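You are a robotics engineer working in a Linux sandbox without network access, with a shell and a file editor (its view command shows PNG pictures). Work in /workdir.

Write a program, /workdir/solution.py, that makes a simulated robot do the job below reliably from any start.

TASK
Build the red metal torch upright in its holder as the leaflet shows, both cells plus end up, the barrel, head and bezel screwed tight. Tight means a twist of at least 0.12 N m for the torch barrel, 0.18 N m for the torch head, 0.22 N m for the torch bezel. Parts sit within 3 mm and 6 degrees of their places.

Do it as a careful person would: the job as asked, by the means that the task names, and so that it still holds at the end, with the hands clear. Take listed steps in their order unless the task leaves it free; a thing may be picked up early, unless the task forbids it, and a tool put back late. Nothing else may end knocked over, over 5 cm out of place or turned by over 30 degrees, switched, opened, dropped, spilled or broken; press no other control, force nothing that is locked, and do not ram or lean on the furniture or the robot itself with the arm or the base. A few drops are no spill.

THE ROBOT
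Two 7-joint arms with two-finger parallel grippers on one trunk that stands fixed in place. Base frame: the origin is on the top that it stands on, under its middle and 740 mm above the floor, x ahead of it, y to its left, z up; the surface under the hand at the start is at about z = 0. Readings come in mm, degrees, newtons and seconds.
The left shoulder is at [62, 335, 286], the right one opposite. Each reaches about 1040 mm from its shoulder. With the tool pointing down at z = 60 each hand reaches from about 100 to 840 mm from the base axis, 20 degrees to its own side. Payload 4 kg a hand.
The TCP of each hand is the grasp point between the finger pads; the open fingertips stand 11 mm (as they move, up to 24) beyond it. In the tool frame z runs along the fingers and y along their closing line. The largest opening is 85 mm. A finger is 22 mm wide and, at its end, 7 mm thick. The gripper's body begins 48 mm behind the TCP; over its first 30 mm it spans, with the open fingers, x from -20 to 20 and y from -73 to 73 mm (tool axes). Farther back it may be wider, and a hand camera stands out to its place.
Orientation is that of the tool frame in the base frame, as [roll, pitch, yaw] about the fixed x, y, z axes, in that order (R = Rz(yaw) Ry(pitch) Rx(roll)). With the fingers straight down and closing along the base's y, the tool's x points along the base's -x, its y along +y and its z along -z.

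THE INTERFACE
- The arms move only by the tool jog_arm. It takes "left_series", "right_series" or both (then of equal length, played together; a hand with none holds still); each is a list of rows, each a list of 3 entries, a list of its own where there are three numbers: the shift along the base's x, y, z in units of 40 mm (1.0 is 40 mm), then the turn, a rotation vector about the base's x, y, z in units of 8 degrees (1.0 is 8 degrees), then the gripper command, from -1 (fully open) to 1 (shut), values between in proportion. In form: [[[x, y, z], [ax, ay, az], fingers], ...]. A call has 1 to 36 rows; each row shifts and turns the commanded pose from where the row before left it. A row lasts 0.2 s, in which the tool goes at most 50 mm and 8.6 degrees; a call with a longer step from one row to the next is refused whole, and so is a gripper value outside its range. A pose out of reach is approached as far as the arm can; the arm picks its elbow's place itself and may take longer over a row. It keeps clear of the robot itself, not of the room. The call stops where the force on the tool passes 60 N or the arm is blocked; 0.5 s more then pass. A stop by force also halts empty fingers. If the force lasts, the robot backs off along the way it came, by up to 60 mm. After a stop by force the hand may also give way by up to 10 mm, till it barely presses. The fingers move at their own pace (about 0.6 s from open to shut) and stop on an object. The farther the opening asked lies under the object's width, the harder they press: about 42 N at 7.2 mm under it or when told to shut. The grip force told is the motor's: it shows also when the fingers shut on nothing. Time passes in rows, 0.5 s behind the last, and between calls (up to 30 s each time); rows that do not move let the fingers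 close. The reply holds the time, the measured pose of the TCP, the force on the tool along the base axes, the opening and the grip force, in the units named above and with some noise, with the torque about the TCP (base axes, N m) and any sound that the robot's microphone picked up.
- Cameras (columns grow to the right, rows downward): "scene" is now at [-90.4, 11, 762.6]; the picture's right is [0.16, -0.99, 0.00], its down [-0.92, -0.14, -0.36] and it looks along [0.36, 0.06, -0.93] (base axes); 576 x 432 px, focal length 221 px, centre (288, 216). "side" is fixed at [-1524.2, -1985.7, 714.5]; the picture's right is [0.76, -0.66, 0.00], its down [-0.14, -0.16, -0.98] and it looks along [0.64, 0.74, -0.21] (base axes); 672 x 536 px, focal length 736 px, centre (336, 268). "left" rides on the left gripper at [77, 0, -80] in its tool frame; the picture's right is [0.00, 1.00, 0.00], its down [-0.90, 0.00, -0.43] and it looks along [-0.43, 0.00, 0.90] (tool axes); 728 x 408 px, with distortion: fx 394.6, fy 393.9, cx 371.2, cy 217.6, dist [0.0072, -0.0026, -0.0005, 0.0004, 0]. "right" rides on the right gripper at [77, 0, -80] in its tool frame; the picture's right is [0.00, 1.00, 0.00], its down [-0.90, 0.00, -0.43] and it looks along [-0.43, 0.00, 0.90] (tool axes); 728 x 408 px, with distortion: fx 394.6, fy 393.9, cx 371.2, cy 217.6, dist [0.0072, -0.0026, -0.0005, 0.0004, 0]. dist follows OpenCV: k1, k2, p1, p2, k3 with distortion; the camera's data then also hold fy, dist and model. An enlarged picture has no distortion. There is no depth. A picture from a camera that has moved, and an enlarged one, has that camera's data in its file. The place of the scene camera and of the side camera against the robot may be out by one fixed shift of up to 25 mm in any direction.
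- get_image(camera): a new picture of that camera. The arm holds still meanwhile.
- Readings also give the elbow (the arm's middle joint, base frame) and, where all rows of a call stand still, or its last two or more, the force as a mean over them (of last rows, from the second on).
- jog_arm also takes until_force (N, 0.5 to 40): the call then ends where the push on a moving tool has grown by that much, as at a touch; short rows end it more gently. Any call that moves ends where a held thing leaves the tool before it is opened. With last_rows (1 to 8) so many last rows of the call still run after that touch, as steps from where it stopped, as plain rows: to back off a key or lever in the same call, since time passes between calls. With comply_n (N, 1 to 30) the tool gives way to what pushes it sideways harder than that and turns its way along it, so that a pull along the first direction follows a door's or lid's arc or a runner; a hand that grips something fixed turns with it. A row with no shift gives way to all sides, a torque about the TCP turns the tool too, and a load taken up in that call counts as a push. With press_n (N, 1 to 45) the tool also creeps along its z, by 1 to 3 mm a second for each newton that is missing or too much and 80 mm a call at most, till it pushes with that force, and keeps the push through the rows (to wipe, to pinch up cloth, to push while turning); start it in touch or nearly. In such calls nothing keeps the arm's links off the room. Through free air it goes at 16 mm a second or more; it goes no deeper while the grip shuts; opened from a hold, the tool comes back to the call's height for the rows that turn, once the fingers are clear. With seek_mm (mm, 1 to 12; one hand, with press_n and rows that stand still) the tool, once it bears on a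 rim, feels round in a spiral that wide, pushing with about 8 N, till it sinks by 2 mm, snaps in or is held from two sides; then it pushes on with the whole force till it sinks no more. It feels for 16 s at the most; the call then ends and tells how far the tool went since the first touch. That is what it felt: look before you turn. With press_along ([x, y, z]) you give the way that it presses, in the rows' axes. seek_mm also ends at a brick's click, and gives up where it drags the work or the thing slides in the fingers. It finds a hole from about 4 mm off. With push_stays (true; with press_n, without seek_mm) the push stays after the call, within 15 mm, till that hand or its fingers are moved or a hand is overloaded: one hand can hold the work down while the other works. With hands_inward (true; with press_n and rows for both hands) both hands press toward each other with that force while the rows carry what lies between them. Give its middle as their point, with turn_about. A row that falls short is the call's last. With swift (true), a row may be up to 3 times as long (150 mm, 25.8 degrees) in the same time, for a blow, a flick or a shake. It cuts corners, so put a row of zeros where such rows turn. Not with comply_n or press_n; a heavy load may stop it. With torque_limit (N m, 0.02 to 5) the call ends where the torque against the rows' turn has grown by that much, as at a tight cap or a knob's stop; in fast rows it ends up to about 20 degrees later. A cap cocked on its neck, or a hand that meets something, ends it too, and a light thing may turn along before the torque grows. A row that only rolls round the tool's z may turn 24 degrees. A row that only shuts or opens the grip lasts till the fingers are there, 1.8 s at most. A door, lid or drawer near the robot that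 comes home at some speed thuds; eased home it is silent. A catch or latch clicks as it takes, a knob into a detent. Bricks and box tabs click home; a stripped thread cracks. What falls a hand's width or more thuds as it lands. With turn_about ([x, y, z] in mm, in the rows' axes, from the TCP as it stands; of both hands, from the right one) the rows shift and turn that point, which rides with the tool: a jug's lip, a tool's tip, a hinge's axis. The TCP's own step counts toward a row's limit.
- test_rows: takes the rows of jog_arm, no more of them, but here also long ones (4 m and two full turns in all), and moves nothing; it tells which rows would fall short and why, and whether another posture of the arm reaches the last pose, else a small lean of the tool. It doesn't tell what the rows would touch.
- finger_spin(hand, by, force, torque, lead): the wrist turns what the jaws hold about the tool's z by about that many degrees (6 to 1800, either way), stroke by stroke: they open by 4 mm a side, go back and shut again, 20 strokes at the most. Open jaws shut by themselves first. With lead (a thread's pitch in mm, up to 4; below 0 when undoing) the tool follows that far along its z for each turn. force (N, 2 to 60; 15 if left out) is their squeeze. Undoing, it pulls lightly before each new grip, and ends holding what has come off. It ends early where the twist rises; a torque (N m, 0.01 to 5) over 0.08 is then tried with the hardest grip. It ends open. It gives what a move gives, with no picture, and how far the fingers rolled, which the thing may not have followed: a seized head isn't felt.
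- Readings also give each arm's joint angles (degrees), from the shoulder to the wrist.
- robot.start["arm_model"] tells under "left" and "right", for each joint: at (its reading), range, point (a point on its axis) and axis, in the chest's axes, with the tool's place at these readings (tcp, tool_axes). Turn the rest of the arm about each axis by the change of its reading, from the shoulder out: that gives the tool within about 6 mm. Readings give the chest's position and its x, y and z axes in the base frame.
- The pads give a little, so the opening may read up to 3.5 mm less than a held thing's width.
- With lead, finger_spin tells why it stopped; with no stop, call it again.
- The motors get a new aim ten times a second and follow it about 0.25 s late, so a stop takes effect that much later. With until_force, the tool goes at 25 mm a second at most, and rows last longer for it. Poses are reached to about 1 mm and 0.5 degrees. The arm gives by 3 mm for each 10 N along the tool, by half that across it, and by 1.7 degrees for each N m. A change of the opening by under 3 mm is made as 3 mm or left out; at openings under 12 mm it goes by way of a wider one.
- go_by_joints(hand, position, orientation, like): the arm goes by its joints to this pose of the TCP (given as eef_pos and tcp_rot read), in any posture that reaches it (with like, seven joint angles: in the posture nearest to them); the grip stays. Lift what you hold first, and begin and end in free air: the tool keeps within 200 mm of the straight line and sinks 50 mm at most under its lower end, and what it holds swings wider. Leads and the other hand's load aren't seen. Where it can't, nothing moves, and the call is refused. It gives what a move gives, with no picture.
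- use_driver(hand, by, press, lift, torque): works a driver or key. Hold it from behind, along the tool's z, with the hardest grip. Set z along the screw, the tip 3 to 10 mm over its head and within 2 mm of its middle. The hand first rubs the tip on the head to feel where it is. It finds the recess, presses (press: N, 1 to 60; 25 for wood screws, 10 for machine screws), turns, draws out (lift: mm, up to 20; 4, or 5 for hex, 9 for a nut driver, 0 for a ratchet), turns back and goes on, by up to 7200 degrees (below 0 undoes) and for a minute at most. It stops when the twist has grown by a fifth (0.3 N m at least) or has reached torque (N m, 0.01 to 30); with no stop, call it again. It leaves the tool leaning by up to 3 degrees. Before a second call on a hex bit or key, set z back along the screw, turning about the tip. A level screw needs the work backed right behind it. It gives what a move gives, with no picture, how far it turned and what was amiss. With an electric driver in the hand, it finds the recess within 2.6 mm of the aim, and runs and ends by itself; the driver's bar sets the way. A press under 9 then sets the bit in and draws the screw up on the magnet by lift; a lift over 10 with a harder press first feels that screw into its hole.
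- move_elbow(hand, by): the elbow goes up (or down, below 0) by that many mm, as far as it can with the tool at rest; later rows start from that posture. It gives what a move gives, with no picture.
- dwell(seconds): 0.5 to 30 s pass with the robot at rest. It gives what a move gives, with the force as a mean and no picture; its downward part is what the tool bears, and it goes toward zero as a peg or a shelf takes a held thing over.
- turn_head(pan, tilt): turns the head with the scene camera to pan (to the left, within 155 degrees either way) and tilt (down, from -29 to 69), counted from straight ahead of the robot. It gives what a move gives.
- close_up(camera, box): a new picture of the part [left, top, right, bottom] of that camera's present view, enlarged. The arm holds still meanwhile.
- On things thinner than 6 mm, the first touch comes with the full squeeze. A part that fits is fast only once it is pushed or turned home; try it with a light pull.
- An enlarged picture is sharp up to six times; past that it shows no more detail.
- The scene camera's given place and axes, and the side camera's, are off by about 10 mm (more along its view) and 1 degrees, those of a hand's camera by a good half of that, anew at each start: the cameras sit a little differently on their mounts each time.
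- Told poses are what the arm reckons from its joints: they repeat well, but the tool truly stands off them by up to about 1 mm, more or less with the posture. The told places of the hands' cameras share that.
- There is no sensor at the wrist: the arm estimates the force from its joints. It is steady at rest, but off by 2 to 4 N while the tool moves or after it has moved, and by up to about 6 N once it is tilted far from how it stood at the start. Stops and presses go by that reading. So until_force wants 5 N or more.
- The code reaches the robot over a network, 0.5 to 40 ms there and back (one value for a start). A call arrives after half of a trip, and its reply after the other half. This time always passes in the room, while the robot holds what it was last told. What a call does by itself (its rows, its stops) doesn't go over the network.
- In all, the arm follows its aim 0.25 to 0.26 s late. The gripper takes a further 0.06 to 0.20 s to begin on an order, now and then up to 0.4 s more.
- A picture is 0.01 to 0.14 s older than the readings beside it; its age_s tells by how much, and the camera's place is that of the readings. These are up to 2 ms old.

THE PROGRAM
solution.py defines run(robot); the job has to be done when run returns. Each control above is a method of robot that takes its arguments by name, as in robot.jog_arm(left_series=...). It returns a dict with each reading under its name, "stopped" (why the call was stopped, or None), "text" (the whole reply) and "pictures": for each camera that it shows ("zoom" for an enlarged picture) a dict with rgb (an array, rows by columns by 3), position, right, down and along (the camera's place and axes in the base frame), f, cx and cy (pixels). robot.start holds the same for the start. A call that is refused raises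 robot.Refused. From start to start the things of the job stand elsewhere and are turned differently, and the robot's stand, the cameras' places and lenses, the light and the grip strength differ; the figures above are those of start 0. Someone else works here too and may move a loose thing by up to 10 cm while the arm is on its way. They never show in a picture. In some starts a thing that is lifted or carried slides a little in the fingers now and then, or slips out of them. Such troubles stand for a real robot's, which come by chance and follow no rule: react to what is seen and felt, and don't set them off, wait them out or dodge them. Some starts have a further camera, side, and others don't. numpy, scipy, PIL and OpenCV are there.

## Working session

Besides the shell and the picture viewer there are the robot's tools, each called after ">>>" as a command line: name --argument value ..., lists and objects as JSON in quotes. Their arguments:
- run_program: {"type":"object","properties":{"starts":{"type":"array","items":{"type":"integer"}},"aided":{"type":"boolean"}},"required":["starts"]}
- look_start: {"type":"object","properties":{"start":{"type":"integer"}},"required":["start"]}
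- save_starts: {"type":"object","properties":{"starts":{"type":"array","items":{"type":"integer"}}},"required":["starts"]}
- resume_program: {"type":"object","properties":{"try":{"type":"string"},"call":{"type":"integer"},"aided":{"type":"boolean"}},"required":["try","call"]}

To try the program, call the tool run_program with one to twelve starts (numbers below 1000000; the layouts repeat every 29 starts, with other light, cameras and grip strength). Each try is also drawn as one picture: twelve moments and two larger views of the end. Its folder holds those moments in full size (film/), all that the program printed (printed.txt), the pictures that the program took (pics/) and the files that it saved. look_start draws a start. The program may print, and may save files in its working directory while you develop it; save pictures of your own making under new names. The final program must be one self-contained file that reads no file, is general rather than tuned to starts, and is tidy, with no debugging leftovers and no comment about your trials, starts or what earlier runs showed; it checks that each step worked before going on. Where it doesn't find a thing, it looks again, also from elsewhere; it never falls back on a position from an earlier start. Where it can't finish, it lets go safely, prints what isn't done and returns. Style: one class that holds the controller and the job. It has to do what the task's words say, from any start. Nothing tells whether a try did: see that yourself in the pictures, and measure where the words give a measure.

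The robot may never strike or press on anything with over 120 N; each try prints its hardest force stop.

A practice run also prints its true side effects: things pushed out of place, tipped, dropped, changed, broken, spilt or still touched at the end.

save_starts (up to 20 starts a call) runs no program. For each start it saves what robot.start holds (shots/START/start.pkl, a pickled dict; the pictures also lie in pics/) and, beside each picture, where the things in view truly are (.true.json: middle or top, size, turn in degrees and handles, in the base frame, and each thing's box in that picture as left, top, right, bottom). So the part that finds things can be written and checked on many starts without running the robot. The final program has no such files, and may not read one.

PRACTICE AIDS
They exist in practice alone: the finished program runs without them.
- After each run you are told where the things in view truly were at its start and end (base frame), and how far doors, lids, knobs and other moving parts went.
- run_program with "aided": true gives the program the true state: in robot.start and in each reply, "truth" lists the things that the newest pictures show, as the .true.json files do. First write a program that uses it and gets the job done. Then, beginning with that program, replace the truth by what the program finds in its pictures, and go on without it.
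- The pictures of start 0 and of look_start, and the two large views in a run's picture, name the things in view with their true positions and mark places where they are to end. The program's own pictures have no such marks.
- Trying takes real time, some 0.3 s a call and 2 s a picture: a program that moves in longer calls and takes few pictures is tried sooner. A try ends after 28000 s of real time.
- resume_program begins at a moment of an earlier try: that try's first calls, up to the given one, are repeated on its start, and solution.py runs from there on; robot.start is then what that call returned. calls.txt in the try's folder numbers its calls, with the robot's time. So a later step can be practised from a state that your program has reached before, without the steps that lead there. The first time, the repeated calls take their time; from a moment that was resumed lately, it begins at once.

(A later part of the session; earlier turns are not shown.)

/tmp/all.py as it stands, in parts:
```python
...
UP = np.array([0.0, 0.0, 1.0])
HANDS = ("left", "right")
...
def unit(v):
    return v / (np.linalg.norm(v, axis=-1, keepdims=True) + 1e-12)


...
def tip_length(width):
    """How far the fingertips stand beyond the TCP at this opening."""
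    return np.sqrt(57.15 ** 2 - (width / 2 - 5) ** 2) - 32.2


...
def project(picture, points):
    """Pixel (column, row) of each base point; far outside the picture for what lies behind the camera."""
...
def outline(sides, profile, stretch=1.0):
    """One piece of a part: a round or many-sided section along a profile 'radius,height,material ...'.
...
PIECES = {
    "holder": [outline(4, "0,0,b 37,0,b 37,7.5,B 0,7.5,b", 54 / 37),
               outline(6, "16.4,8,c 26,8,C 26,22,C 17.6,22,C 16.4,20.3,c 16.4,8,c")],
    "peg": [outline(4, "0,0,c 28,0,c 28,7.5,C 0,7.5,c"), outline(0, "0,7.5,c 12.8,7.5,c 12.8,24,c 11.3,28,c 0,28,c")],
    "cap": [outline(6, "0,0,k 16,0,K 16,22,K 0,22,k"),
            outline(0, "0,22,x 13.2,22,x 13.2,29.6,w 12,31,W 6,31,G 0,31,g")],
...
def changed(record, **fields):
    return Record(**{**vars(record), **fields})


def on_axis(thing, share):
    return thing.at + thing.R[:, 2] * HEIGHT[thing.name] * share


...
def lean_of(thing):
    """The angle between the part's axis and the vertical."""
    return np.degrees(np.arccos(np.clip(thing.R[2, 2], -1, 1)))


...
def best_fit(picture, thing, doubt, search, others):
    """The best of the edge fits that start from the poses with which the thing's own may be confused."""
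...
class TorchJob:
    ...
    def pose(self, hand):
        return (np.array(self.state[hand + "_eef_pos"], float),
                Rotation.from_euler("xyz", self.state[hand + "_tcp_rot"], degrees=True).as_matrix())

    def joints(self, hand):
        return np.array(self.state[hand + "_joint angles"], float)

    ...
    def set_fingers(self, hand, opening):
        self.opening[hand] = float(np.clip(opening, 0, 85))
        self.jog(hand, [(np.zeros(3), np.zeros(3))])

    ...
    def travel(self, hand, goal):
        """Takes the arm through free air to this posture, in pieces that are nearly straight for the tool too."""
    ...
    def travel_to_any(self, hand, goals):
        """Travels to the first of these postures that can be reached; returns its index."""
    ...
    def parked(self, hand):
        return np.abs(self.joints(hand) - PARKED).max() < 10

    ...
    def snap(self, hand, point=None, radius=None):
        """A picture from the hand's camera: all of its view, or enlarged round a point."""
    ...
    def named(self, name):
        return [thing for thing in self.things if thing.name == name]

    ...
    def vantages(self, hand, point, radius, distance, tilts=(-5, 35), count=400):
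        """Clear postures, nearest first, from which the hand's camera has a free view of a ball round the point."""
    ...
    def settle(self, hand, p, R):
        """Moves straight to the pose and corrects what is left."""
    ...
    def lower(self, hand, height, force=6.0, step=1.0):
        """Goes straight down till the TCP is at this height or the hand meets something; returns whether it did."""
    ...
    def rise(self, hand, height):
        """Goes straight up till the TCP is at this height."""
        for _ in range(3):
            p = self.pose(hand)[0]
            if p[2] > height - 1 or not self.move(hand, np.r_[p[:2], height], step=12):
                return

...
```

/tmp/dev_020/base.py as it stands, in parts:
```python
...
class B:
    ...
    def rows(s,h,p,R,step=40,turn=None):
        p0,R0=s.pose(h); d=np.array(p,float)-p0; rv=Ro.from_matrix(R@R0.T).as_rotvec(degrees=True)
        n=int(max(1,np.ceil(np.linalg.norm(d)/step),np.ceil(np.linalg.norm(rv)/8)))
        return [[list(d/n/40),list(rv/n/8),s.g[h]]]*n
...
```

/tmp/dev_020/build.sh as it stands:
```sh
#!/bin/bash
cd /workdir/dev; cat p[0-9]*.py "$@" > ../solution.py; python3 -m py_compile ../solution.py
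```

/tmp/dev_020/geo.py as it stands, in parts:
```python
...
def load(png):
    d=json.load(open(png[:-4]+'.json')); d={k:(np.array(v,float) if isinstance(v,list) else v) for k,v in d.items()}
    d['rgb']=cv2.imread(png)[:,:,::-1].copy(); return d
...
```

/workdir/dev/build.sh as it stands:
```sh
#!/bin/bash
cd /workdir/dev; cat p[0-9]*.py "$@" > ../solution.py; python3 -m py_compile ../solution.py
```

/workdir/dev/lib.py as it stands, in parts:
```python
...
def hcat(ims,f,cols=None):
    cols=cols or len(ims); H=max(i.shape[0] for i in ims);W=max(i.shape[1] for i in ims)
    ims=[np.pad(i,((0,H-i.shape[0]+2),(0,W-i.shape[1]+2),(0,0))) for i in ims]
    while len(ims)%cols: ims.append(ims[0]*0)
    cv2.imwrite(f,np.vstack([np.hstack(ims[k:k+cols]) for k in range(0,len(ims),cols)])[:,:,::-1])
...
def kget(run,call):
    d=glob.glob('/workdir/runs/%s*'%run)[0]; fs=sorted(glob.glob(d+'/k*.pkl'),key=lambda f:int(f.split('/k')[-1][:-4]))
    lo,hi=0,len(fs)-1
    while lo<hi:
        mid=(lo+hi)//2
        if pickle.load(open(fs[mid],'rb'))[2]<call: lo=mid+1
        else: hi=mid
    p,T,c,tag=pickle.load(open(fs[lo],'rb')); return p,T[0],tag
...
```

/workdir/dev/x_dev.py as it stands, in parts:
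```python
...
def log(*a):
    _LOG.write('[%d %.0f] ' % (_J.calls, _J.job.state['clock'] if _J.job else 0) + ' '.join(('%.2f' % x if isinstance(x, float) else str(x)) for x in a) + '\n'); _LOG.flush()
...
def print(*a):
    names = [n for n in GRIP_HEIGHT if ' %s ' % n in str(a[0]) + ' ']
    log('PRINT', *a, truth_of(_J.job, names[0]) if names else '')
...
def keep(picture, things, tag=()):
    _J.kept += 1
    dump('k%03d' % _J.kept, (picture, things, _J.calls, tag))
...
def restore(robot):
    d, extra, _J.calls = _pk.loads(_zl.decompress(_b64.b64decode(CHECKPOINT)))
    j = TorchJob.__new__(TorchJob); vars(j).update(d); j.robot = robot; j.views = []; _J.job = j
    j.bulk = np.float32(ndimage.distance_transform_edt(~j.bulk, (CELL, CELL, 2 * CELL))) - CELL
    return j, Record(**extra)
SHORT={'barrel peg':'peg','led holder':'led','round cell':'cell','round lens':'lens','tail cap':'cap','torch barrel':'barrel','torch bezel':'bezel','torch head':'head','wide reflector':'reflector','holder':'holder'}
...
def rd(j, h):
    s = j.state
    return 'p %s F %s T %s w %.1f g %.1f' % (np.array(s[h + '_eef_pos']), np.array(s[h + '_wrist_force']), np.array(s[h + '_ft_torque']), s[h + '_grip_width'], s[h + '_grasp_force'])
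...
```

```bash
cd /workdir/runs; sed -n 85,150p 021_start32/log.txt | cut -c1-250; echo; sed -n 165,186p 021_start41/log.txt | cut -c1-330
```

```text
[403 648] lowered cell [174.21 -19.47 106.09] p [174.1 -19.5 169.6] F [ 0.1 -0.1  4.7] T [-0.14  0.02  0.13] w 25.9 g 22.6
[407 652]    measure cell [ 0.72  1.75 -2.49] lean 1.5 fit 0.66 like -1.06
[408 652] in place? cell [ 0.72  1.75 -2.49] [([175.0, -20.0], 39.0, 54.0, 0), ([250.0, 229.0], 0.0, 103.0, 0)]
[408 652] checkpoint 408
[408 652] plan cell right 0 39.00 7.90 seat
[411 656]    measure cell [-0.43 -0.46 -0.32] lean 0.0 fit 0.82 like 1.85
[416 659]    measure cell [-0.23 -0.33 -0.78] lean 0.0 fit 0.79 like 1.52
[421 667] gripped cell p [248.5 229.   62.9] F [ 0.6 -0.4  0.8] T [ 0.04  0.19 -0.06] w 25.9 g 21.8
[422 667]    in hand [-0.59  0.24  0.36] [-0.81  0.09 -0.  ] fit 0.71 25.90
[424 669]    in hand [ 0.39 -0.09  0.2 ] [-0.49 -0.04 -0.  ] fit 0.81 25.90
[426 672]    in hand [0.07 0.31 0.23] [-0.48 -0.07 -0.  ] fit 0.85 25.90
[427 672]    measure barrel [-0.9   0.28  0.3 ] lean 0.0 fit 0.68 like 1.07
[431 675]    in hand [ 0.25  0.62 -0.06] [-0.47  0.17  0.  ] fit 0.84 25.90
[436 687] lowered cell [174.63 -19.21 106.09] p [174.6 -19.1 169.6] F [-0.3 -2.5  4.8] T [ 0.24  0.11 -0.05] w 25.9 g 21.3
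[440 692]    measure cell [-3.17  0.73 -0.52] lean 3.1 fit 0.94 like 1.68
[441 692] in place? cell [-3.17  0.73 -0.52] [([175.0, -20.0], 39.0, 54.0, 0), ([176.0, -20.0], 89.0, 75.0, 0)]
[441 692] checkpoint 441
[441 692] plan led left 0 4.50 8.68 seat
[449 706]    measure led [1.38 0.73 1.1 ] lean 0.0 fit 1.00 like 1.31
[454 709]    measure led [ 0.3  -0.37  0.69] lean 0.0 fit 1.00 like 1.26
[459 718] gripped led p [ 139.  -111.5   29. ] F [ 0.5 -0.7  0.4] T [-0.06  0.14 -0.01] w 28.7 g 21.3
[460 718]    in hand [-0.32 -0.14 -0.81] [-0.01 -0.67 -0.  ] fit 0.91 28.70
[462 720]    in hand [-0.08 -0.03  0.16] [-0.01  0.16 -0.  ] fit 0.90 28.70
[465 723]    in hand [ 0.66  0.35 -0.23] [-0.03 -0.44 -0.  ] fit 0.36 28.70
[466 723] PRINT the led has slid in the fingers [([201.0, 23.0], 168.0, -177.0, 0)]
[466 723] checkpoint 466
[473 738] set down led [248.7   88.2    4.09] p [248.7  88.2  32.9] F [-1.1  0.3  1.1] T [-0.1  -0.11  0.09] w 28.7 g 21.3
[475 740] plan led right 0 4.50 9.93 seat
[483 754]    measure led [ 0.16 -1.48  1.39] lean 0.0 fit 1.00 like 1.21
[488 757]    measure led [-0.31  0.3   0.81] lean 0.0 fit 1.00 like 1.39
[493 766] gripped led p [248.4  86.   28.8] F [0.3 1.1 1.2] T [-0.23  0.09  0.07] w 29.0 g 21.4
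[494 766]    in hand [ 0.4  -1.21 -1.31] [ 0.02 -0.02 -0.  ] fit 0.95 29.00
[496 768]    in hand [ 0.03  0.   -0.15] [0.03 0.09 0.  ] fit 0.96 29.00
[499 771]    in hand [ 0.25 -0.21 -0.32] [ 0.09  0.14 -0.  ] fit 0.95 28.70
[500 771]    measure barrel [-1.95 -0.07  0.22] lean 0.0 fit 0.76 like 0.18
[504 774]    in hand [ 0.23 -0.05 -0.01] [0.09 0.15 0.  ] fit 0.95 28.70
[509 780] lowered led [174.86 -19.56 142.39] p [174.9 -19.5 171.2] F [ 0.7 -0.1  0.4] T [ 0.05  0.14 -0.01] w 28.7 g 20.4
[513 784]    measure led [-0.28 -0.19  3.79] lean 0.6 fit 0.99 like 1.38
[514 784] in place? led [-0.28 -0.19  3.79] [([175.0, -20.0], 142.0, -151.0, 1)]
[514 784] checkpoint 514
[522 799]    study led [173.58 -19.74 144.24] [-0.38  0.09  4.24] lean 1.0 fit 1.00 like 1.29 [([175.0, -20.0], 142.0, -151.0, 1)]
[522 799] plan led right 0 4.50 6.78 seat
[525 804]    measure led [-0.14 -0.04  0.11] lean 0.0 fit 1.00 like 1.35
[530 812]    measure led [ 0.36 -0.33  0.41] lean 0.0 fit 1.00 like 1.23
[534 819] gripped led p [173.4 -19.6 173. ] F [ 0.9  0.5 -0.5] T [ 0.01  0.15 -0.1 ] w 29.0 g 21.3
[535 819]    in hand [-0.24  1.49  0.09] [ 0.07 -1.05  0.  ] fit 0.96 29.00
[537 821]    in hand [ 0.66 -0.18  0.17] [ 0.06 -0.24  0.  ] fit 0.96 29.00
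[538 823] !! go_by_joints ['heard: thud']
[539 823]    in hand [ 0.13 -0.18 -0.63] [ 0.05 -0.66  0.  ] fit 0.31 29.00
[540 823] PRINT the led has slid in the fingers [([152.0, 24.0], 169.0, -151.0, 24)]
[540 823] checkpoint 540
[547 838] set down led [247.97  88.04   3.59] p [247.9  87.9  32.4] F [ 0.5 -1.1  0.7] T [ 0.22  0.22 -0.08] w 29.0 g 21.0
[549 840] plan led right 0 4.50 8.72 seat
[552 845]    measure led [ 0.64 -2.47  1.07] lean 0.0 fit 1.00 like 1.13
[557 849]    measure led [0.11 0.02 0.66] lean 0.0 fit 0.98 like 1.76
[562 857] gripped led p [248.2  85.5  28.1] F [0.2 1.9 1.1] T [-0.29  0.05 -0.05] w 28.7 g 20.6
[563 857]    in hand [ 0.54 -0.18 -1.8 ] [ 0.01 -0.38  0.  ] fit 0.93 28.70
[565 859]    in hand [-0.01 -0.05 -0.83] [0.02 0.21 0.  ] fit 0.94 28.70
[568 862]    in hand [-0.05 -0.05 -0.47] [0.03 0.07 0.  ] fit 0.95 28.70
[569 862]    measure barrel [ 1.56 -1.66 -0.02] lean 0.0 fit 0.53 like 0.44
[571 866]    in hand [ 0.33 -0.98  0.45] [ 0.01 -0.27 -0.  ] fit 0.97 28.70
[572 866]    measure barrel [ 3.27  0.08 -0.15] lean 0.0 fit 0.37 like -0.06
[574 872]    in hand [ 0.79  1.45 -0.15] [-0.04  0.08  0.  ] fit 0.96 28.70
[575 872]    measure barrel [-1.97 -3.11 -0.04] lean 0.0 fit 0.53 like 0.69
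[579 875]    in hand [ 0.65  1.32 -0.44] [-0.02  0.02  0.  ] fit 0.94 28.70
[584 881] lowered led [173.56 -21.99 146.59] p [173.6 -22.1 175.4] F [ 1.1 -1.1  0.9] T [ 0.28  0.17 -0.16] w 28.7 g 20.5

[688 1059]    in hand [ 0.81 -0.02 -2.89] [-0.    0.15 -0.  ] fit 0.96 28.70
[689 1059]    measure barrel [ 0.02 -1.75  0.03] lean 0.0 fit 0.93 like -0.35
[693 1062]    in hand [ 1.13 -0.3  -2.85] [0.   0.23 0.  ] fit 0.95 28.70
[698 1069] lowered led [175.51 377.68 144.73] p [183.7 373.2 175.4] F [-1.1  1.8  2.1] T [-0.33 -0.08  0.17] w 28.7 g 17.5
[699 1073] !! jog_arm ['stopped in row 3 (right hand): it sank and bears again, or is held from two sides; the commanded pose is now the measured one']
[699 1073] sought ('stopped in row 3 (right hand): it sank and bears again, or is held from two sides; the commanded pose is now the measured one', ["right joints allow a turn about the tool's z of: [270.0, -90.0]", 'the right tool went since the first touch: [-0.6, 2.0, -5.4]', 'stopped in row 3 (right hand): it sank and bears 
[700 1074] lowered led [174.55 380.48 139.45] p [183.  375.7 170. ] F [-0.4  0.1  5. ] T [-0.3  -0.18  0.12] w 28.7 g 17.4
[704 1077]    measure led [ 0.18 -0.49  2.37] lean 5.1 fit 1.00 like 1.44
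[705 1077] in place? led [ 0.18 -0.49  2.37] [([175.0, 380.0], 139.0, 51.0, 5)]
[705 1077] checkpoint 705
[712 1097]    study led [176.04 378.22 142.47] [ 0.11 -0.14  2.47] lean 5.0 fit 0.96 like 1.51 [([175.0, 380.0], 139.0, 51.0, 5)]
[712 1097] checkpoint 712
[712 1097] plan head left 24 23.03 60.54 seat
[720 1115]    measure head [-1.3   0.71 -0.69] lean 0.0 fit 0.99 like 1.55
[725 1118]    measure head [ 0.03  0.54 -1.2 ] lean 0.0 fit 0.96 like 1.45
[730 1127] gripped head p [293.6 404.   46.2] F [-1.3 -3.4  2.2] T [ 0.6  -0.47  0.28] w 46.1 g 30.8
[731 1127]    in hand [-1.4  -0.51  1.25] [ 0.01 -1.68  0.01] fit 0.93 46.10
[733 1129]    in hand [-1.47  0.05 -0.77] [-0.   -2.18  0.  ] fit 0.97 46.10
[735 1132]    in hand [-1.49  0.12 -1.02] [-0.02 -2.23 -0.01] fit 0.98 46.10
[736 1132]    measure led [0.04 0.61 0.28] lean 0.0 fit 0.95 like 1.58
[738 1133]    in hand [-1.08  0.21 -0.55] [-0.01 -1.85 -0.01] fit 0.97 46.10
[743 1141] lowered head [175.08 381.87 140.14] p [176.  385.3 185.9] F [ 0.8 -2.2  1.8] T [ 0.3  -0.08  0.14] w 46.1 g 31.0
```

```bash
cd /workdir; cat > /tmp/e1.py <<'E'
exec(open('/workdir/dev/lib.py').read())
ims=[]
for run,call in (('021_start32',513),('021_start41',704),('021_start46',516),('021_start56',470),('021_start41',672),('021_start52',590)):
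    p,t,tag=kget(run,call)
    eye=p.at-t.at; e=unit(eye*[1,1,0]); U=np.cross(UP,e)
    print(run,call,eye, np.degrees(np.arctan2(np.hypot(*eye[:2]),eye[2])))
    uv=project(p,on_axis(t,.5)); s=p.focal[0]/np.linalg.norm(eye); k=400/(50*s)
    ims.append(cv2.warpAffine((255*(p.rgb/255.)**.7).astype(np.uint8),np.c_[k*np.eye(2),200-k*uv],(400,400),flags=cv2.INTER_CUBIC))
hcat(ims,'/tmp/a.png',3)
E
python3 /tmp/e1.py
```

```text
021_start32 513 [  0.24  21.69 130.75] 9.41881551486587
021_start41 704 [ 42.11 -23.16 170.16] 15.771550342467556
021_start46 516 [-28.75  37.01 175.33] 14.96584389627965
021_start56 470 [ 55.78   7.85 208.19] 15.139177774863452
021_start41 672 [ 53.92  29.65 214.67] 15.994186540408862
021_start52 590 [  9.18  59.45 210.94] 15.918207139998271
```

View /tmp/a.png

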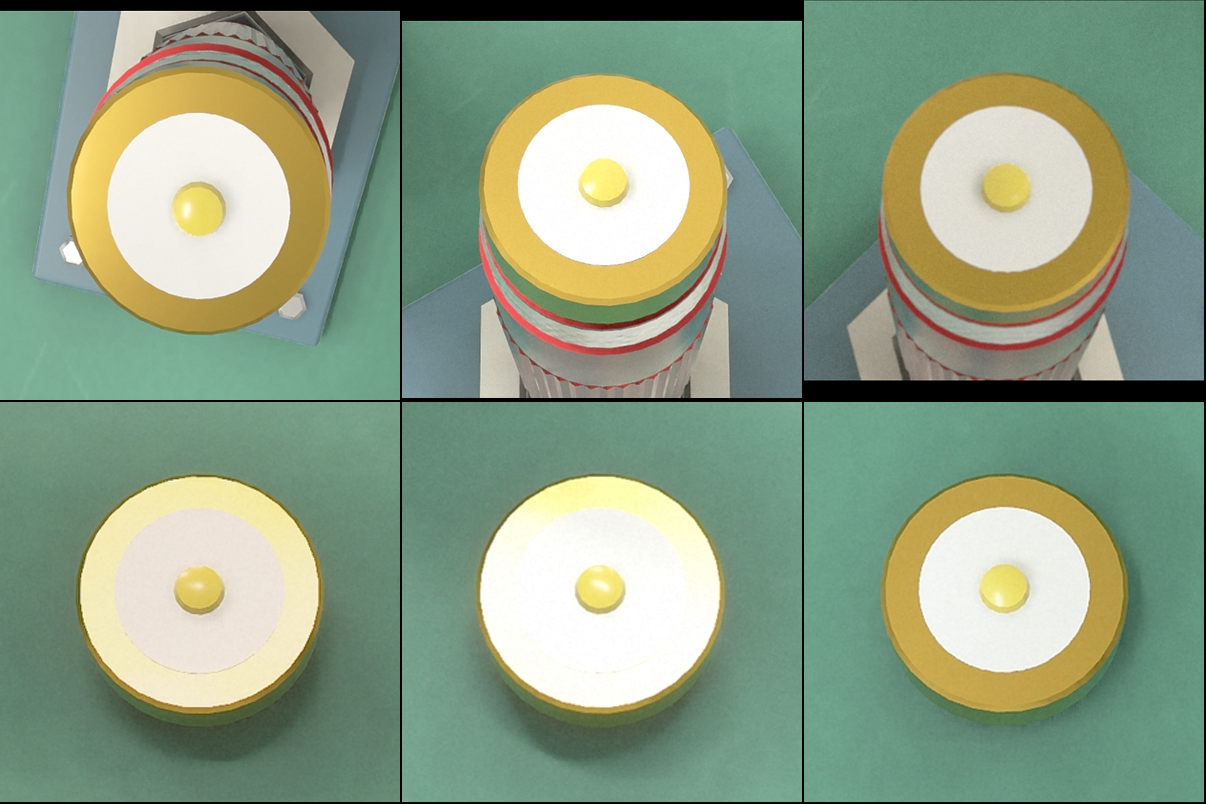

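```bash
cd /workdir/dev; cat > x_led.py <<'E'
def allt(j):
    j.call('get_image', camera='scene')
    return [(SHORT.get(t['name']), t['centre'], t['foot_top_z'], t.get('yaw'), t.get('tilt')) for t in _J.truth if SHORT.get(t['name']) in ('cap','barrel','cell','led')]
def run(robot):
    try:
        j = restore(robot)[0]
        log(allt(j)); log([t for t in _J.truth if SHORT.get(t['name']) in ('led','cell')])
        hand = next(h for h in HANDS if not j.parked(h))
        led = j.named('led')[0]
        p, R = j.pose(hand)
        # side views
        for k in range(2):
            q = j.vantages(hand, on_axis(led, .3), 20, (130, 200), (45, 62), 3000)
            if len(q):
                try:
                    q0 = j.joints(hand)
                    j.travel_to_any(hand, q[k * len(q) // 3:]); keep(j.snap(hand, on_axis(led, .3), 25), [led]); log('side view')
                    j.travel(hand, q0)
                except Setback as s: log(s)
        j.set_fingers(hand, 14)
        p, R = j.pose(hand)
        tip = tip_length(14); x = -11 * np.sign(R[2, 0]) if abs(R[2, 0]) > 0.05 else 0
        goal = np.r_[j.holder.at[:2], 152] - R @ [x, 0, tip]
        j.settle(hand, goal + 15 * UP, R)
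        for f in (6, 10, 15, 25):
            j.lower(hand, goal[2] - 6, f)
            log('tamp', f, j.pose(hand)[0][2] - goal[2], rd(j, hand), allt(j))
            j.rise(hand, goal[2] + 12)
            log('   released', allt(j))
    except Exception:
        log(_tb.format_exc())
E
cp ../runs/021_start32/cp_514.txt cp.txt; ./build.sh cp.txt x_dev.py x_led.py
```

```text
(no output)
```

>>> resume_program --try "021_start32" --call 514 --aided true

```text
start 32: the program ran to its end; ended at 839 s after 32 calls; force stops 0; side effects: none; picture: runs/022_start32/film.png
truly, at the start (base frame, mm): tail cap middle [80.0, -142.0, 16.0], turned 57.0 degrees; round cell middle [189.0, 254.0, 25.0], turned 74.0 degrees; round cell middle [250.0, 229.0, 25.0], turned 103.0 degrees; led holder middle [139.0, -113.0, 7.0], turned 178.0 degrees; wide reflector middle [300.0, -182.0, 12.0], turned -171.0 degrees; round lens middle [13.0, -182.0, 5.0], turned -101.0 degrees; torch barrel middle [160.0, 102.0, 66.0], turned -112.0 degrees; torch head middle [357.0, -278.0, 21.0], turned -152.0 degrees; torch bezel middle [272.0, 17.0, 10.0], turned -53.0 degrees; reflector carton middle [535.0, 315.0, 60.0], turned -88.0 degrees; leaflet middle [467.0, -14.0, 133.0], turned -90.0 degrees; lens carton middle [540.0, -370.0, 45.0], turned -93.0 degrees; barrel peg middle [160.0, 102.0, 14.0], turned -112.0 degrees
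truly, at the end (base frame, mm): tail cap middle [175.0, -20.0, 24.0], turned 31.0 degrees; round cell middle [175.0, -20.0, 64.0], turned 54.0 degrees; round cell middle [176.0, -20.0, 114.0], turned 74.0 degrees; led holder middle [175.0, -20.0, 147.0], turned -151.0 degrees; wide reflector middle [300.0, -182.0, 12.0], turned -171.0 degrees; round lens middle [13.0, -182.0, 5.0], turned -101.0 degrees; torch barrel middle [175.0, -20.0, 88.0], turned -112.0 degrees; torch head middle [357.0, -278.0, 21.0], turned -152.0 degrees; torch bezel middle [272.0, 17.0, 10.0], turned -53.0 degrees; barrel peg middle [160.0, 102.0, 14.0], turned -112.0 degrees; leaflet middle [467.0, -14.0, 133.0], turned -90.0 degrees
```

```bash
cd /workdir/runs; cut -c1-700 022_start32/log.txt; ls 022_start32
```

```text
[515 784] [('cap', [175.0, -20.0, 24.0], [8.0, 39.0], 30.0, 0), ('cell', [175.0, -20.0, 64.0], [39.0, 89.0], 54.0, 0), ('cell', [176.0, -20.0, 114.0], [89.0, 139.0], 75.0, 0), ('led', [175.0, -20.0, 149.0], [142.0, 157.0], -151.0, 1), ('barrel', [175.0, -20.0, 88.0], [30.0, 146.0], -112.0, 0)]
[515 784] [{'name': 'round cell', 'centre': [175.0, -20.0, 64.0], 'size': [26.0, 26.0, 50.0], 'yaw': 54.0, 'tilt': 0, 'foot_top_z': [39.0, 89.0]}, {'name': 'round cell', 'centre': [176.0, -20.0, 114.0], 'size': [26.0, 26.0, 50.0], 'yaw': 75.0, 'tilt': 0, 'foot_top_z': [89.0, 139.0]}, {'name': 'led holder', 'centre': [175.0, -20.0, 149.0], 'size': [29.0, 29.0, 14.0], 'yaw': -151.0, 'tilt': 1, 'foot_top_z': [142.0, 157.0]}]
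[518 791] side view
[522 803] side view
[530 819] tamp 6 1.09 p [176.  -18.3 178. ] F [ 0.7 -0.8  2.1] T [ 0.14  0.17 -0.23] w 14.0 g 0.3 [('cap', [175.0, -20.0, 24.0], [8.0, 39.0], 31.0, 0), ('cell', [175.0, -20.0, 64.0], [39.0, 89.0], 54.0, 0), ('cell', [176.0, -20.0, 114.0], [89.0, 139.0], 75.0, 0), ('led', [175.0, -20.0, 147.0], [139.0, 154.0], -151.0, 1), ('barrel', [175.0, -20.0, 88.0], [30.0, 146.0], -112.0, 0)]
[532 820]    released [('cap', [175.0, -20.0, 24.0], [8.0, 39.0], 31.0, 0), ('cell', [175.0, -20.0, 64.0], [39.0, 89.0], 54.0, 0), ('cell', [176.0, -20.0, 114.0], [89.0, 139.0], 75.0, 0), ('led', [175.0, -20.0, 147.0], [140.0, 154.0], -151.0, 1), ('barrel', [175.0, -20.0, 88.0], [30.0, 146.0], -112.0, 0)]
[535 826] tamp 10 1.09 p [176.9 -18.5 178. ] F [2.  0.1 2. ] T [-0.08  0.36  0.  ] w 13.6 g 0.0 [('cap', [175.0, -20.0, 24.0], [8.0, 39.0], 31.0, 0), ('cell', [175.0, -20.0, 64.0], [39.0, 89.0], 54.0, 0), ('cell', [176.0, -20.0, 114.0], [89.0, 139.0], 75.0, 1), ('led', [175.0, -20.0, 147.0], [140.0, 154.0], -150.0, 0), ('barrel', [175.0, -20.0, 88.0], [30.0, 146.0], -112.0, 0)]
[537 826]    released [('cap', [175.0, -20.0, 24.0], [8.0, 39.0], 31.0, 0), ('cell', [175.0, -20.0, 64.0], [39.0, 89.0], 54.0, 0), ('cell', [176.0, -20.0, 114.0], [89.0, 139.0], 75.0, 1), ('led', [175.0, -20.0, 147.0], [140.0, 154.0], -151.0, 0), ('barrel', [175.0, -20.0, 88.0], [30.0, 146.0], -112.0, 0)]
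[540 833] tamp 15 0.99 p [176.7 -18.6 177.9] F [ 2.2 -0.6  0.4] T [0.12 0.28 0.11] w 13.6 g 0.0 [('cap', [175.0, -20.0, 24.0], [8.0, 39.0], 31.0, 0), ('cell', [175.0, -20.0, 64.0], [39.0, 89.0], 54.0, 0), ('cell', [176.0, -20.0, 114.0], [89.0, 139.0], 75.0, 1), ('led', [175.0, -20.0, 147.0], [140.0, 154.0], -151.0, 0), ('barrel', [175.0, -20.0, 88.0], [30.0, 146.0], -112.0, 0)]
[542 834]    released [('cap', [175.0, -20.0, 24.0], [8.0, 39.0], 31.0, 0), ('cell', [175.0, -20.0, 64.0], [39.0, 89.0], 54.0, 0), ('cell', [176.0, -20.0, 114.0], [89.0, 139.0], 75.0, 1), ('led', [175.0, -20.0, 147.0], [140.0, 154.0], -151.0, 0), ('barrel', [175.0, -20.0, 88.0], [30.0, 146.0], -112.0, 0)]
[544 838] tamp 25 0.89 p [177.  -18.4 177.8] F [-0.2 -3.1 16.6] T [ 0.08  0.35 -0.01] w 14.0 g 0.1 [('cap', [175.0, -20.0, 24.0], [8.0, 39.0], 31.0, 0), ('cell', [175.0, -20.0, 64.0], [39.0, 89.0], 54.0, 0), ('cell', [176.0, -20.0, 114.0], [89.0, 139.0], 75.0, 1), ('led', [175.0, -19.0, 147.0], [140.0, 154.0], -151.0, 0), ('barrel', [175.0, -20.0, 88.0], [30.0, 146.0], -112.0, 0)]
[546 839]    released [('cap', [175.0, -20.0, 24.0], [8.0, 39.0], 31.0, 0), ('cell', [175.0, -20.0, 64.0], [39.0, 89.0], 54.0, 0), ('cell', [176.0, -20.0, 114.0], [89.0, 139.0], 74.0, 1), ('led', [175.0, -20.0, 147.0], [140.0, 154.0], -151.0, 0), ('barrel', [175.0, -20.0, 88.0], [30.0, 146.0], -112.0, 0)]
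calls.txt
film
film.png
k001.pkl
k002.pkl
log.txt
pics
printed.txt
solution.py
```

```bash
cd /workdir; cat > /tmp/e1.py <<'E'
exec(open('/workdir/dev/lib.py').read())
ims=[]
for k in (1,2):
    p,T,c,tag=pickle.load(open('/workdir/runs/022_start32/k%03d.pkl'%k,'rb'))
    ims.append((255*(p.rgb/255.)**.7).astype(np.uint8))
hcat(ims,'/tmp/a.png',2)
E
python3 /tmp/e1.py; cd dev; cp ../runs/021_start41/cp_705.txt cp.txt; ./build.sh cp.txt x_dev.py x_led.py
```

```text
(no output)
```

View /tmp/a.png

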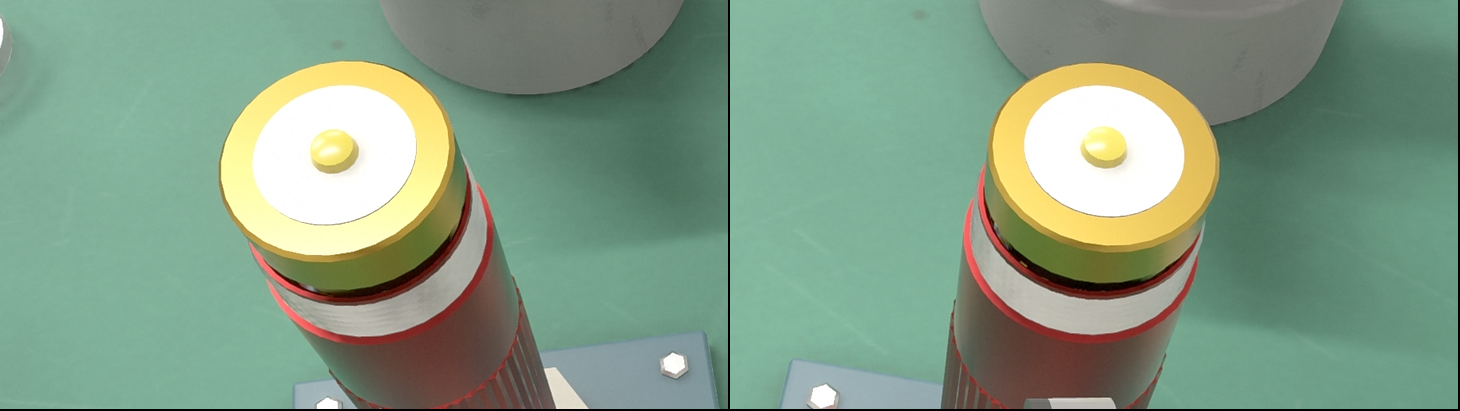

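>>> resume_program --try "021_start41" --call 705 --aided true

```text
start 41: the program ran to its end; ended at 1128 s after 29 calls; force stops 0; side effects: none; picture: runs/023_start41/film.png
truly, at the start (base frame, mm): tail cap middle [47.0, 639.0, 16.0], turned 26.0 degrees; round cell middle [117.0, 660.0, 25.0], turned -104.0 degrees; led holder middle [40.0, 104.0, 7.0], turned 110.0 degrees; wide reflector middle [158.0, 120.0, 12.0], turned -166.0 degrees; round lens middle [130.0, 204.0, 5.0], turned -157.0 degrees; torch barrel middle [264.0, 196.0, 16.0], turned 164.0 degrees; torch head middle [294.0, 400.0, 21.0], turned -168.0 degrees; torch bezel middle [221.0, 35.0, 10.0], turned -28.0 degrees; reflector carton middle [535.0, 715.0, 60.0], turned -88.0 degrees; leaflet middle [458.0, 377.0, 133.0], turned -86.0 degrees; barrel peg middle [245.0, 530.0, 14.0], turned -90.0 degrees; lens carton middle [540.0, 30.0, 45.0], turned -93.0 degrees; burnt module middle [245.0, -160.0, 20.0], turned -70.0 degrees; thumb nut middle [175.0, -273.0, 123.0], turned -90.0 degrees
truly, at the end (base frame, mm): tail cap middle [175.0, 380.0, 24.0], turned -150.0 degrees; round cell middle [175.0, 381.0, 114.0], turned 176.0 degrees; led holder middle [175.0, 381.0, 148.0], turned 54.0 degrees; wide reflector middle [158.0, 120.0, 12.0], turned -166.0 degrees; round lens middle [130.0, 204.0, 5.0], turned -157.0 degrees; torch barrel middle [175.0, 380.0, 88.0], turned -3.0 degrees; torch head middle [294.0, 400.0, 21.0], turned -168.0 degrees; torch bezel middle [221.0, 35.0, 10.0], turned -28.0 degrees; barrel peg middle [245.0, 530.0, 14.0], turned -90.0 degrees; leaflet middle [458.0, 377.0, 133.0], turned -86.0 degrees
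```

```bash
cd /workdir/runs; cut -c1-700 023_start41/log.txt | sed "s/('cap'[^)]*), //; s/('barrel'[^)]*)//"; cd ..; sed -i 's/022_start32/023_start41/' /tmp/e1.py; python3 /tmp/e1.py
```

```text
[706 1077] [('cell', [174.0, 380.0, 114.0], [89.0, 139.0], 175.0, 0), ('led', [175.0, 381.0, 148.0], [139.0, 157.0], 53.0, 7), ]
[706 1077] [{'name': 'round cell', 'centre': [174.0, 380.0, 114.0], 'size': [26.0, 26.0, 50.0], 'yaw': 175.0, 'tilt': 0, 'foot_top_z': [89.0, 139.0]}, {'name': 'led holder', 'centre': [175.0, 381.0, 148.0], 'size': [29.0, 29.0, 14.0], 'yaw': 53.0, 'tilt': 7, 'foot_top_z': [139.0, 157.0]}]
[708 1095] side view
[711 1100] side view
[719 1113] tamp 6 2.42 p [180. 378. 181.] F [0.6 0.5 2.8] T [-0.33  0.08  0.04] w 13.9 g 0.6 [('cell', [174.0, 381.0, 114.0], [89.0, 139.0], 175.0, 0), ('led', [175.0, 381.0, 148.0], [139.0, 157.0], 53.0, 7), ]
[721 1114]    released [('cell', [174.0, 380.0, 114.0], [89.0, 139.0], 175.0, 0), ('led', [175.0, 380.0, 148.0], [139.0, 157.0], 53.0, 7), ]
[724 1120] tamp 10 2.12 p [180.  378.1 180.7] F [ 1.3  0.8 11.6] T [-0.58  0.34  0.36] w 14.5 g 0.8 [('cell', [175.0, 381.0, 114.0], [89.0, 139.0], 175.0, 1), ('led', [175.0, 381.0, 148.0], [139.0, 157.0], 54.0, 7), ]
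[726 1121]    released [('cell', [175.0, 381.0, 114.0], [89.0, 139.0], 176.0, 1), ('led', [175.0, 381.0, 148.0], [139.0, 157.0], 54.0, 7), ]
[728 1124] tamp 15 2.22 p [179.9 378.4 180.8] F [-0.2 -0.2  8.9] T [-0.34  0.17  0.1 ] w 14.5 g 1.0 [('cell', [174.0, 381.0, 114.0], [89.0, 139.0], 176.0, 1), ('led', [175.0, 381.0, 148.0], [139.0, 157.0], 54.0, 7), ]
[730 1124]    released [('cell', [175.0, 381.0, 114.0], [89.0, 139.0], 176.0, 0), ('led', [175.0, 381.0, 148.0], [139.0, 157.0], 54.0, 7), ]
[732 1127] tamp 25 2.22 p [179.9 378.3 180.8] F [ 0.2 -0.2  9.8] T [-0.51  0.16  0.24] w 14.5 g 0.4 [('cell', [174.0, 381.0, 114.0], [89.0, 139.0], 176.0, 1), ('led', [175.0, 381.0, 148.0], [139.0, 157.0], 54.0, 7), ]
[734 1128]    released [('cell', [175.0, 381.0, 114.0], [89.0, 139.0], 176.0, 1), ('led', [175.0, 381.0, 148.0], [139.0, 157.0], 54.0, 7), ]
```

View /tmp/a.png

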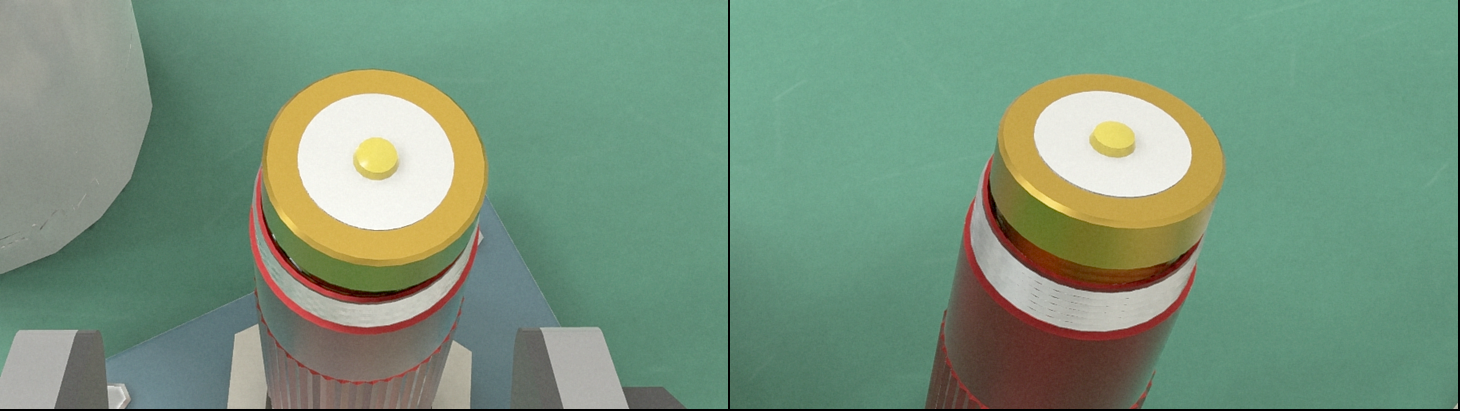

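```bash
cd /workdir; ls start0/pics; ls shots | head -40
```

```text
000_left.json
000_left.png
000_right.json
000_right.png
000_scene.json
000_scene.png
000_side.json
000_side.png
0
1
10
11
12
13
14
15
16
17
18
19
2
20
21
22
23
24
25
26
27
28
3
4
5
6
7
8
9
```

```bash
cd /workdir; cat > /tmp/ev.py <<'E'
exec(open('/workdir/dev/lib.py').read())
D=pickle.load(open('/tmp/meas.pkl','rb'))
def setp(name,profile,k=0,sides=0):
    PIECES[name][k]=outline(sides,profile)
def ev(name,n=45,label='',sel=lambda t:True):
    rng=np.random.default_rng(1); rows=[]
    S=[s for s in D[name] if sel(s[1])]
    for p,t,tag,s,c in S[::max(1,len(S)//n)]:
        g=changed(t,at=t.at+np.r_[rng.uniform(-1.5,1.5,2),0])
        a=best_fit(p,g,(5,0.6,0.01),3,tag); b=best_fit(p,a,(1,3,3),1.5,tag)
        rows.append((a.fit,np.linalg.norm((a.at-t.at)[:2]),b.fit,on_axis(b,1)[2]-on_axis(t,1)[2],lean_of(b),b.at[2]-t.at[2]))
    r=np.array(rows)
    print('%-10s %-10s n=%d fit mean %.2f p10 %.2f min %.2f | dxy p90 %.2f max %.2f | free fit %.2f dz %.2f +- %.2f lean p90 %.1f'%(name,label,len(r),r[:,0].mean(),np.percentile(r[:,0],10),r[:,0].min(),np.percentile(r[:,1],90),r[:,1].max(),r[:,2].mean(),np.median(r[:,3]),r[:,3].std(),np.percentile(r[:,4],90)),flush=True)
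E
cat > /tmp/e2.py <<'E'
exec(open('/tmp/ev.py').read())
print({k:len(v) for k,v in D.items()})
for n in ('cap','barrel','cell','led','head','reflector','lens','bezel'): ev(n,label='old')
setp('barrel',"13.7,0,r 16,0,R 16,24,r 16.5,24,r 16.5,80,r 16,80,r 16,106,X 15.3,106,x 15.3,114,r 14.5,116,R 13.7,116,R 13.7,0,r"); ev('barrel',label='inner')
setp('barrel',"13.7,0,r 16,0,R 16,24,r 16.5,24,r 16.5,80,r 16,80,r 16,106,x 15.3,106,x 15.3,114,r 14.5,116,R 13.7,116,R 13.7,0,r"); ev('barrel',label='inner-106')
setp('barrel',"13.7,0,r 16,0,R 16,24,r 16.5,24,r 16.5,80,r 16,80,r 16,106,X 15.3,106,x 15.3,114,r 14.5,116,r 13.7,116,R 13.7,0,r"); ev('barrel',label='inner only')
setp('head',"15.7,0,k 19,0,K 19.3,13,k 19,13,k 23.5,29,k 23.5,32,k 22.2,32.5,x 22.2,40,K 21.5,42,K 20,42,K 18,28,k 10,20,k 15.7,18,k 15.7,0,k"); ev('head',label='inner')
setp('led',"0,0,g 12.6,0,o 13.3,1,o 13.3,6,o 14.55,6,o 14.55,11.4,G 13.9,12,g 10.1,12.3,W 2.8,12.3,g 2.3,14,g 0,14,g"); ev('led',label='new')
setp('reflector',"4,0,x 10,0,x 17.5,18,x 18.5,20,x 21.65,20,x 21.65,23,W 17.4,23,X 4,2,x 4,0,x"); ev('reflector',label='new')
setp('lens',"0,0,l 15.5,0,l 17,5,l 21.8,5,L 21.8,10,L 0,10,l"); ev('lens',label='new')
E
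time python3 /tmp/e2.py
```

```text
{'cap': 58, 'barrel_lying': 36, 'barrel': 112, 'cell': 41, 'led': 24, 'head': 33, 'reflector': 8, 'lens': 8, 'bezel': 10, 'cell_lying': 4}
cap        old        n=58 fit mean 0.93 p10 0.85 min 0.79 | dxy p90 0.35 max 0.61 | free fit 0.96 dz -1.89 +- 0.56 lean p90 1.8
barrel     old        n=56 fit mean 0.73 p10 0.56 min 0.45 | dxy p90 0.77 max 1.29 | free fit 0.80 dz -2.50 +- 1.96 lean p90 2.1
cell       old        n=41 fit mean 0.84 p10 0.75 min 0.57 | dxy p90 0.53 max 1.35 | free fit 0.88 dz -0.64 +- 2.17 lean p90 1.6
led        old        n=24 fit mean 0.98 p10 0.95 min 0.81 | dxy p90 0.34 max 0.36 | free fit 0.98 dz 1.81 +- 1.55 lean p90 1.9
head       old        n=33 fit mean 0.85 p10 0.64 min 0.54 | dxy p90 0.63 max 0.69 | free fit 0.89 dz -1.22 +- 1.02 lean p90 2.9
reflector  old        n=8 fit mean 0.94 p10 0.85 min 0.82 | dxy p90 0.56 max 0.74 | free fit 0.97 dz -2.40 +- 0.84 lean p90 3.7
lens       old        n=8 fit mean 0.96 p10 0.90 min 0.84 | dxy p90 0.69 max 0.84 | free fit 0.97 dz -2.29 +- 0.52 lean p90 3.9
bezel      old        n=10 fit mean 0.90 p10 0.80 min 0.71 | dxy p90 0.27 max 0.27 | free fit 0.89 dz -0.16 +- 0.40 lean p90 1.2
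barrel     inner      n=56 fit mean 0.72 p10 0.60 min 0.57 | dxy p90 0.89 max 1.32 | free fit 0.75 dz -0.09 +- 1.42 lean p90 1.6
barrel     inner-106  n=56 fit mean 0.71 p10 0.59 min 0.55 | dxy p90 0.92 max 1.49 | free fit 0.74 dz 0.62 +- 1.38 lean p90 1.0
barrel     inner only n=56 fit mean 0.74 p10 0.58 min 0.47 | dxy p90 0.96 max 1.38 | free fit 0.84 dz 2.08 +- 1.70 lean p90 2.0
head       inner      n=33 fit mean 0.89 p10 0.74 min 0.70 | dxy p90 0.47 max 0.68 | free fit 0.92 dz -0.98 +- 0.57 lean p90 2.3
led        new        n=24 fit mean 0.99 p10 0.99 min 0.93 | dxy p90 0.18 max 0.25 | free fit 0.98 dz 0.78 +- 1.62 lean p90 1.7
reflector  new        n=8 fit mean 0.94 p10 0.79 min 0.71 | dxy p90 0.21 max 0.30 | free fit 0.98 dz 0.19 +- 0.87 lean p90 3.9
lens       new        n=8 fit mean 0.96 p10 0.92 min 0.88 | dxy p90 0.66 max 0.90 | free fit 0.96 dz -0.87 +- 0.37 lean p90 3.5
real	2m27.033s
user	2m12.725s
sys	0m5.352s
```

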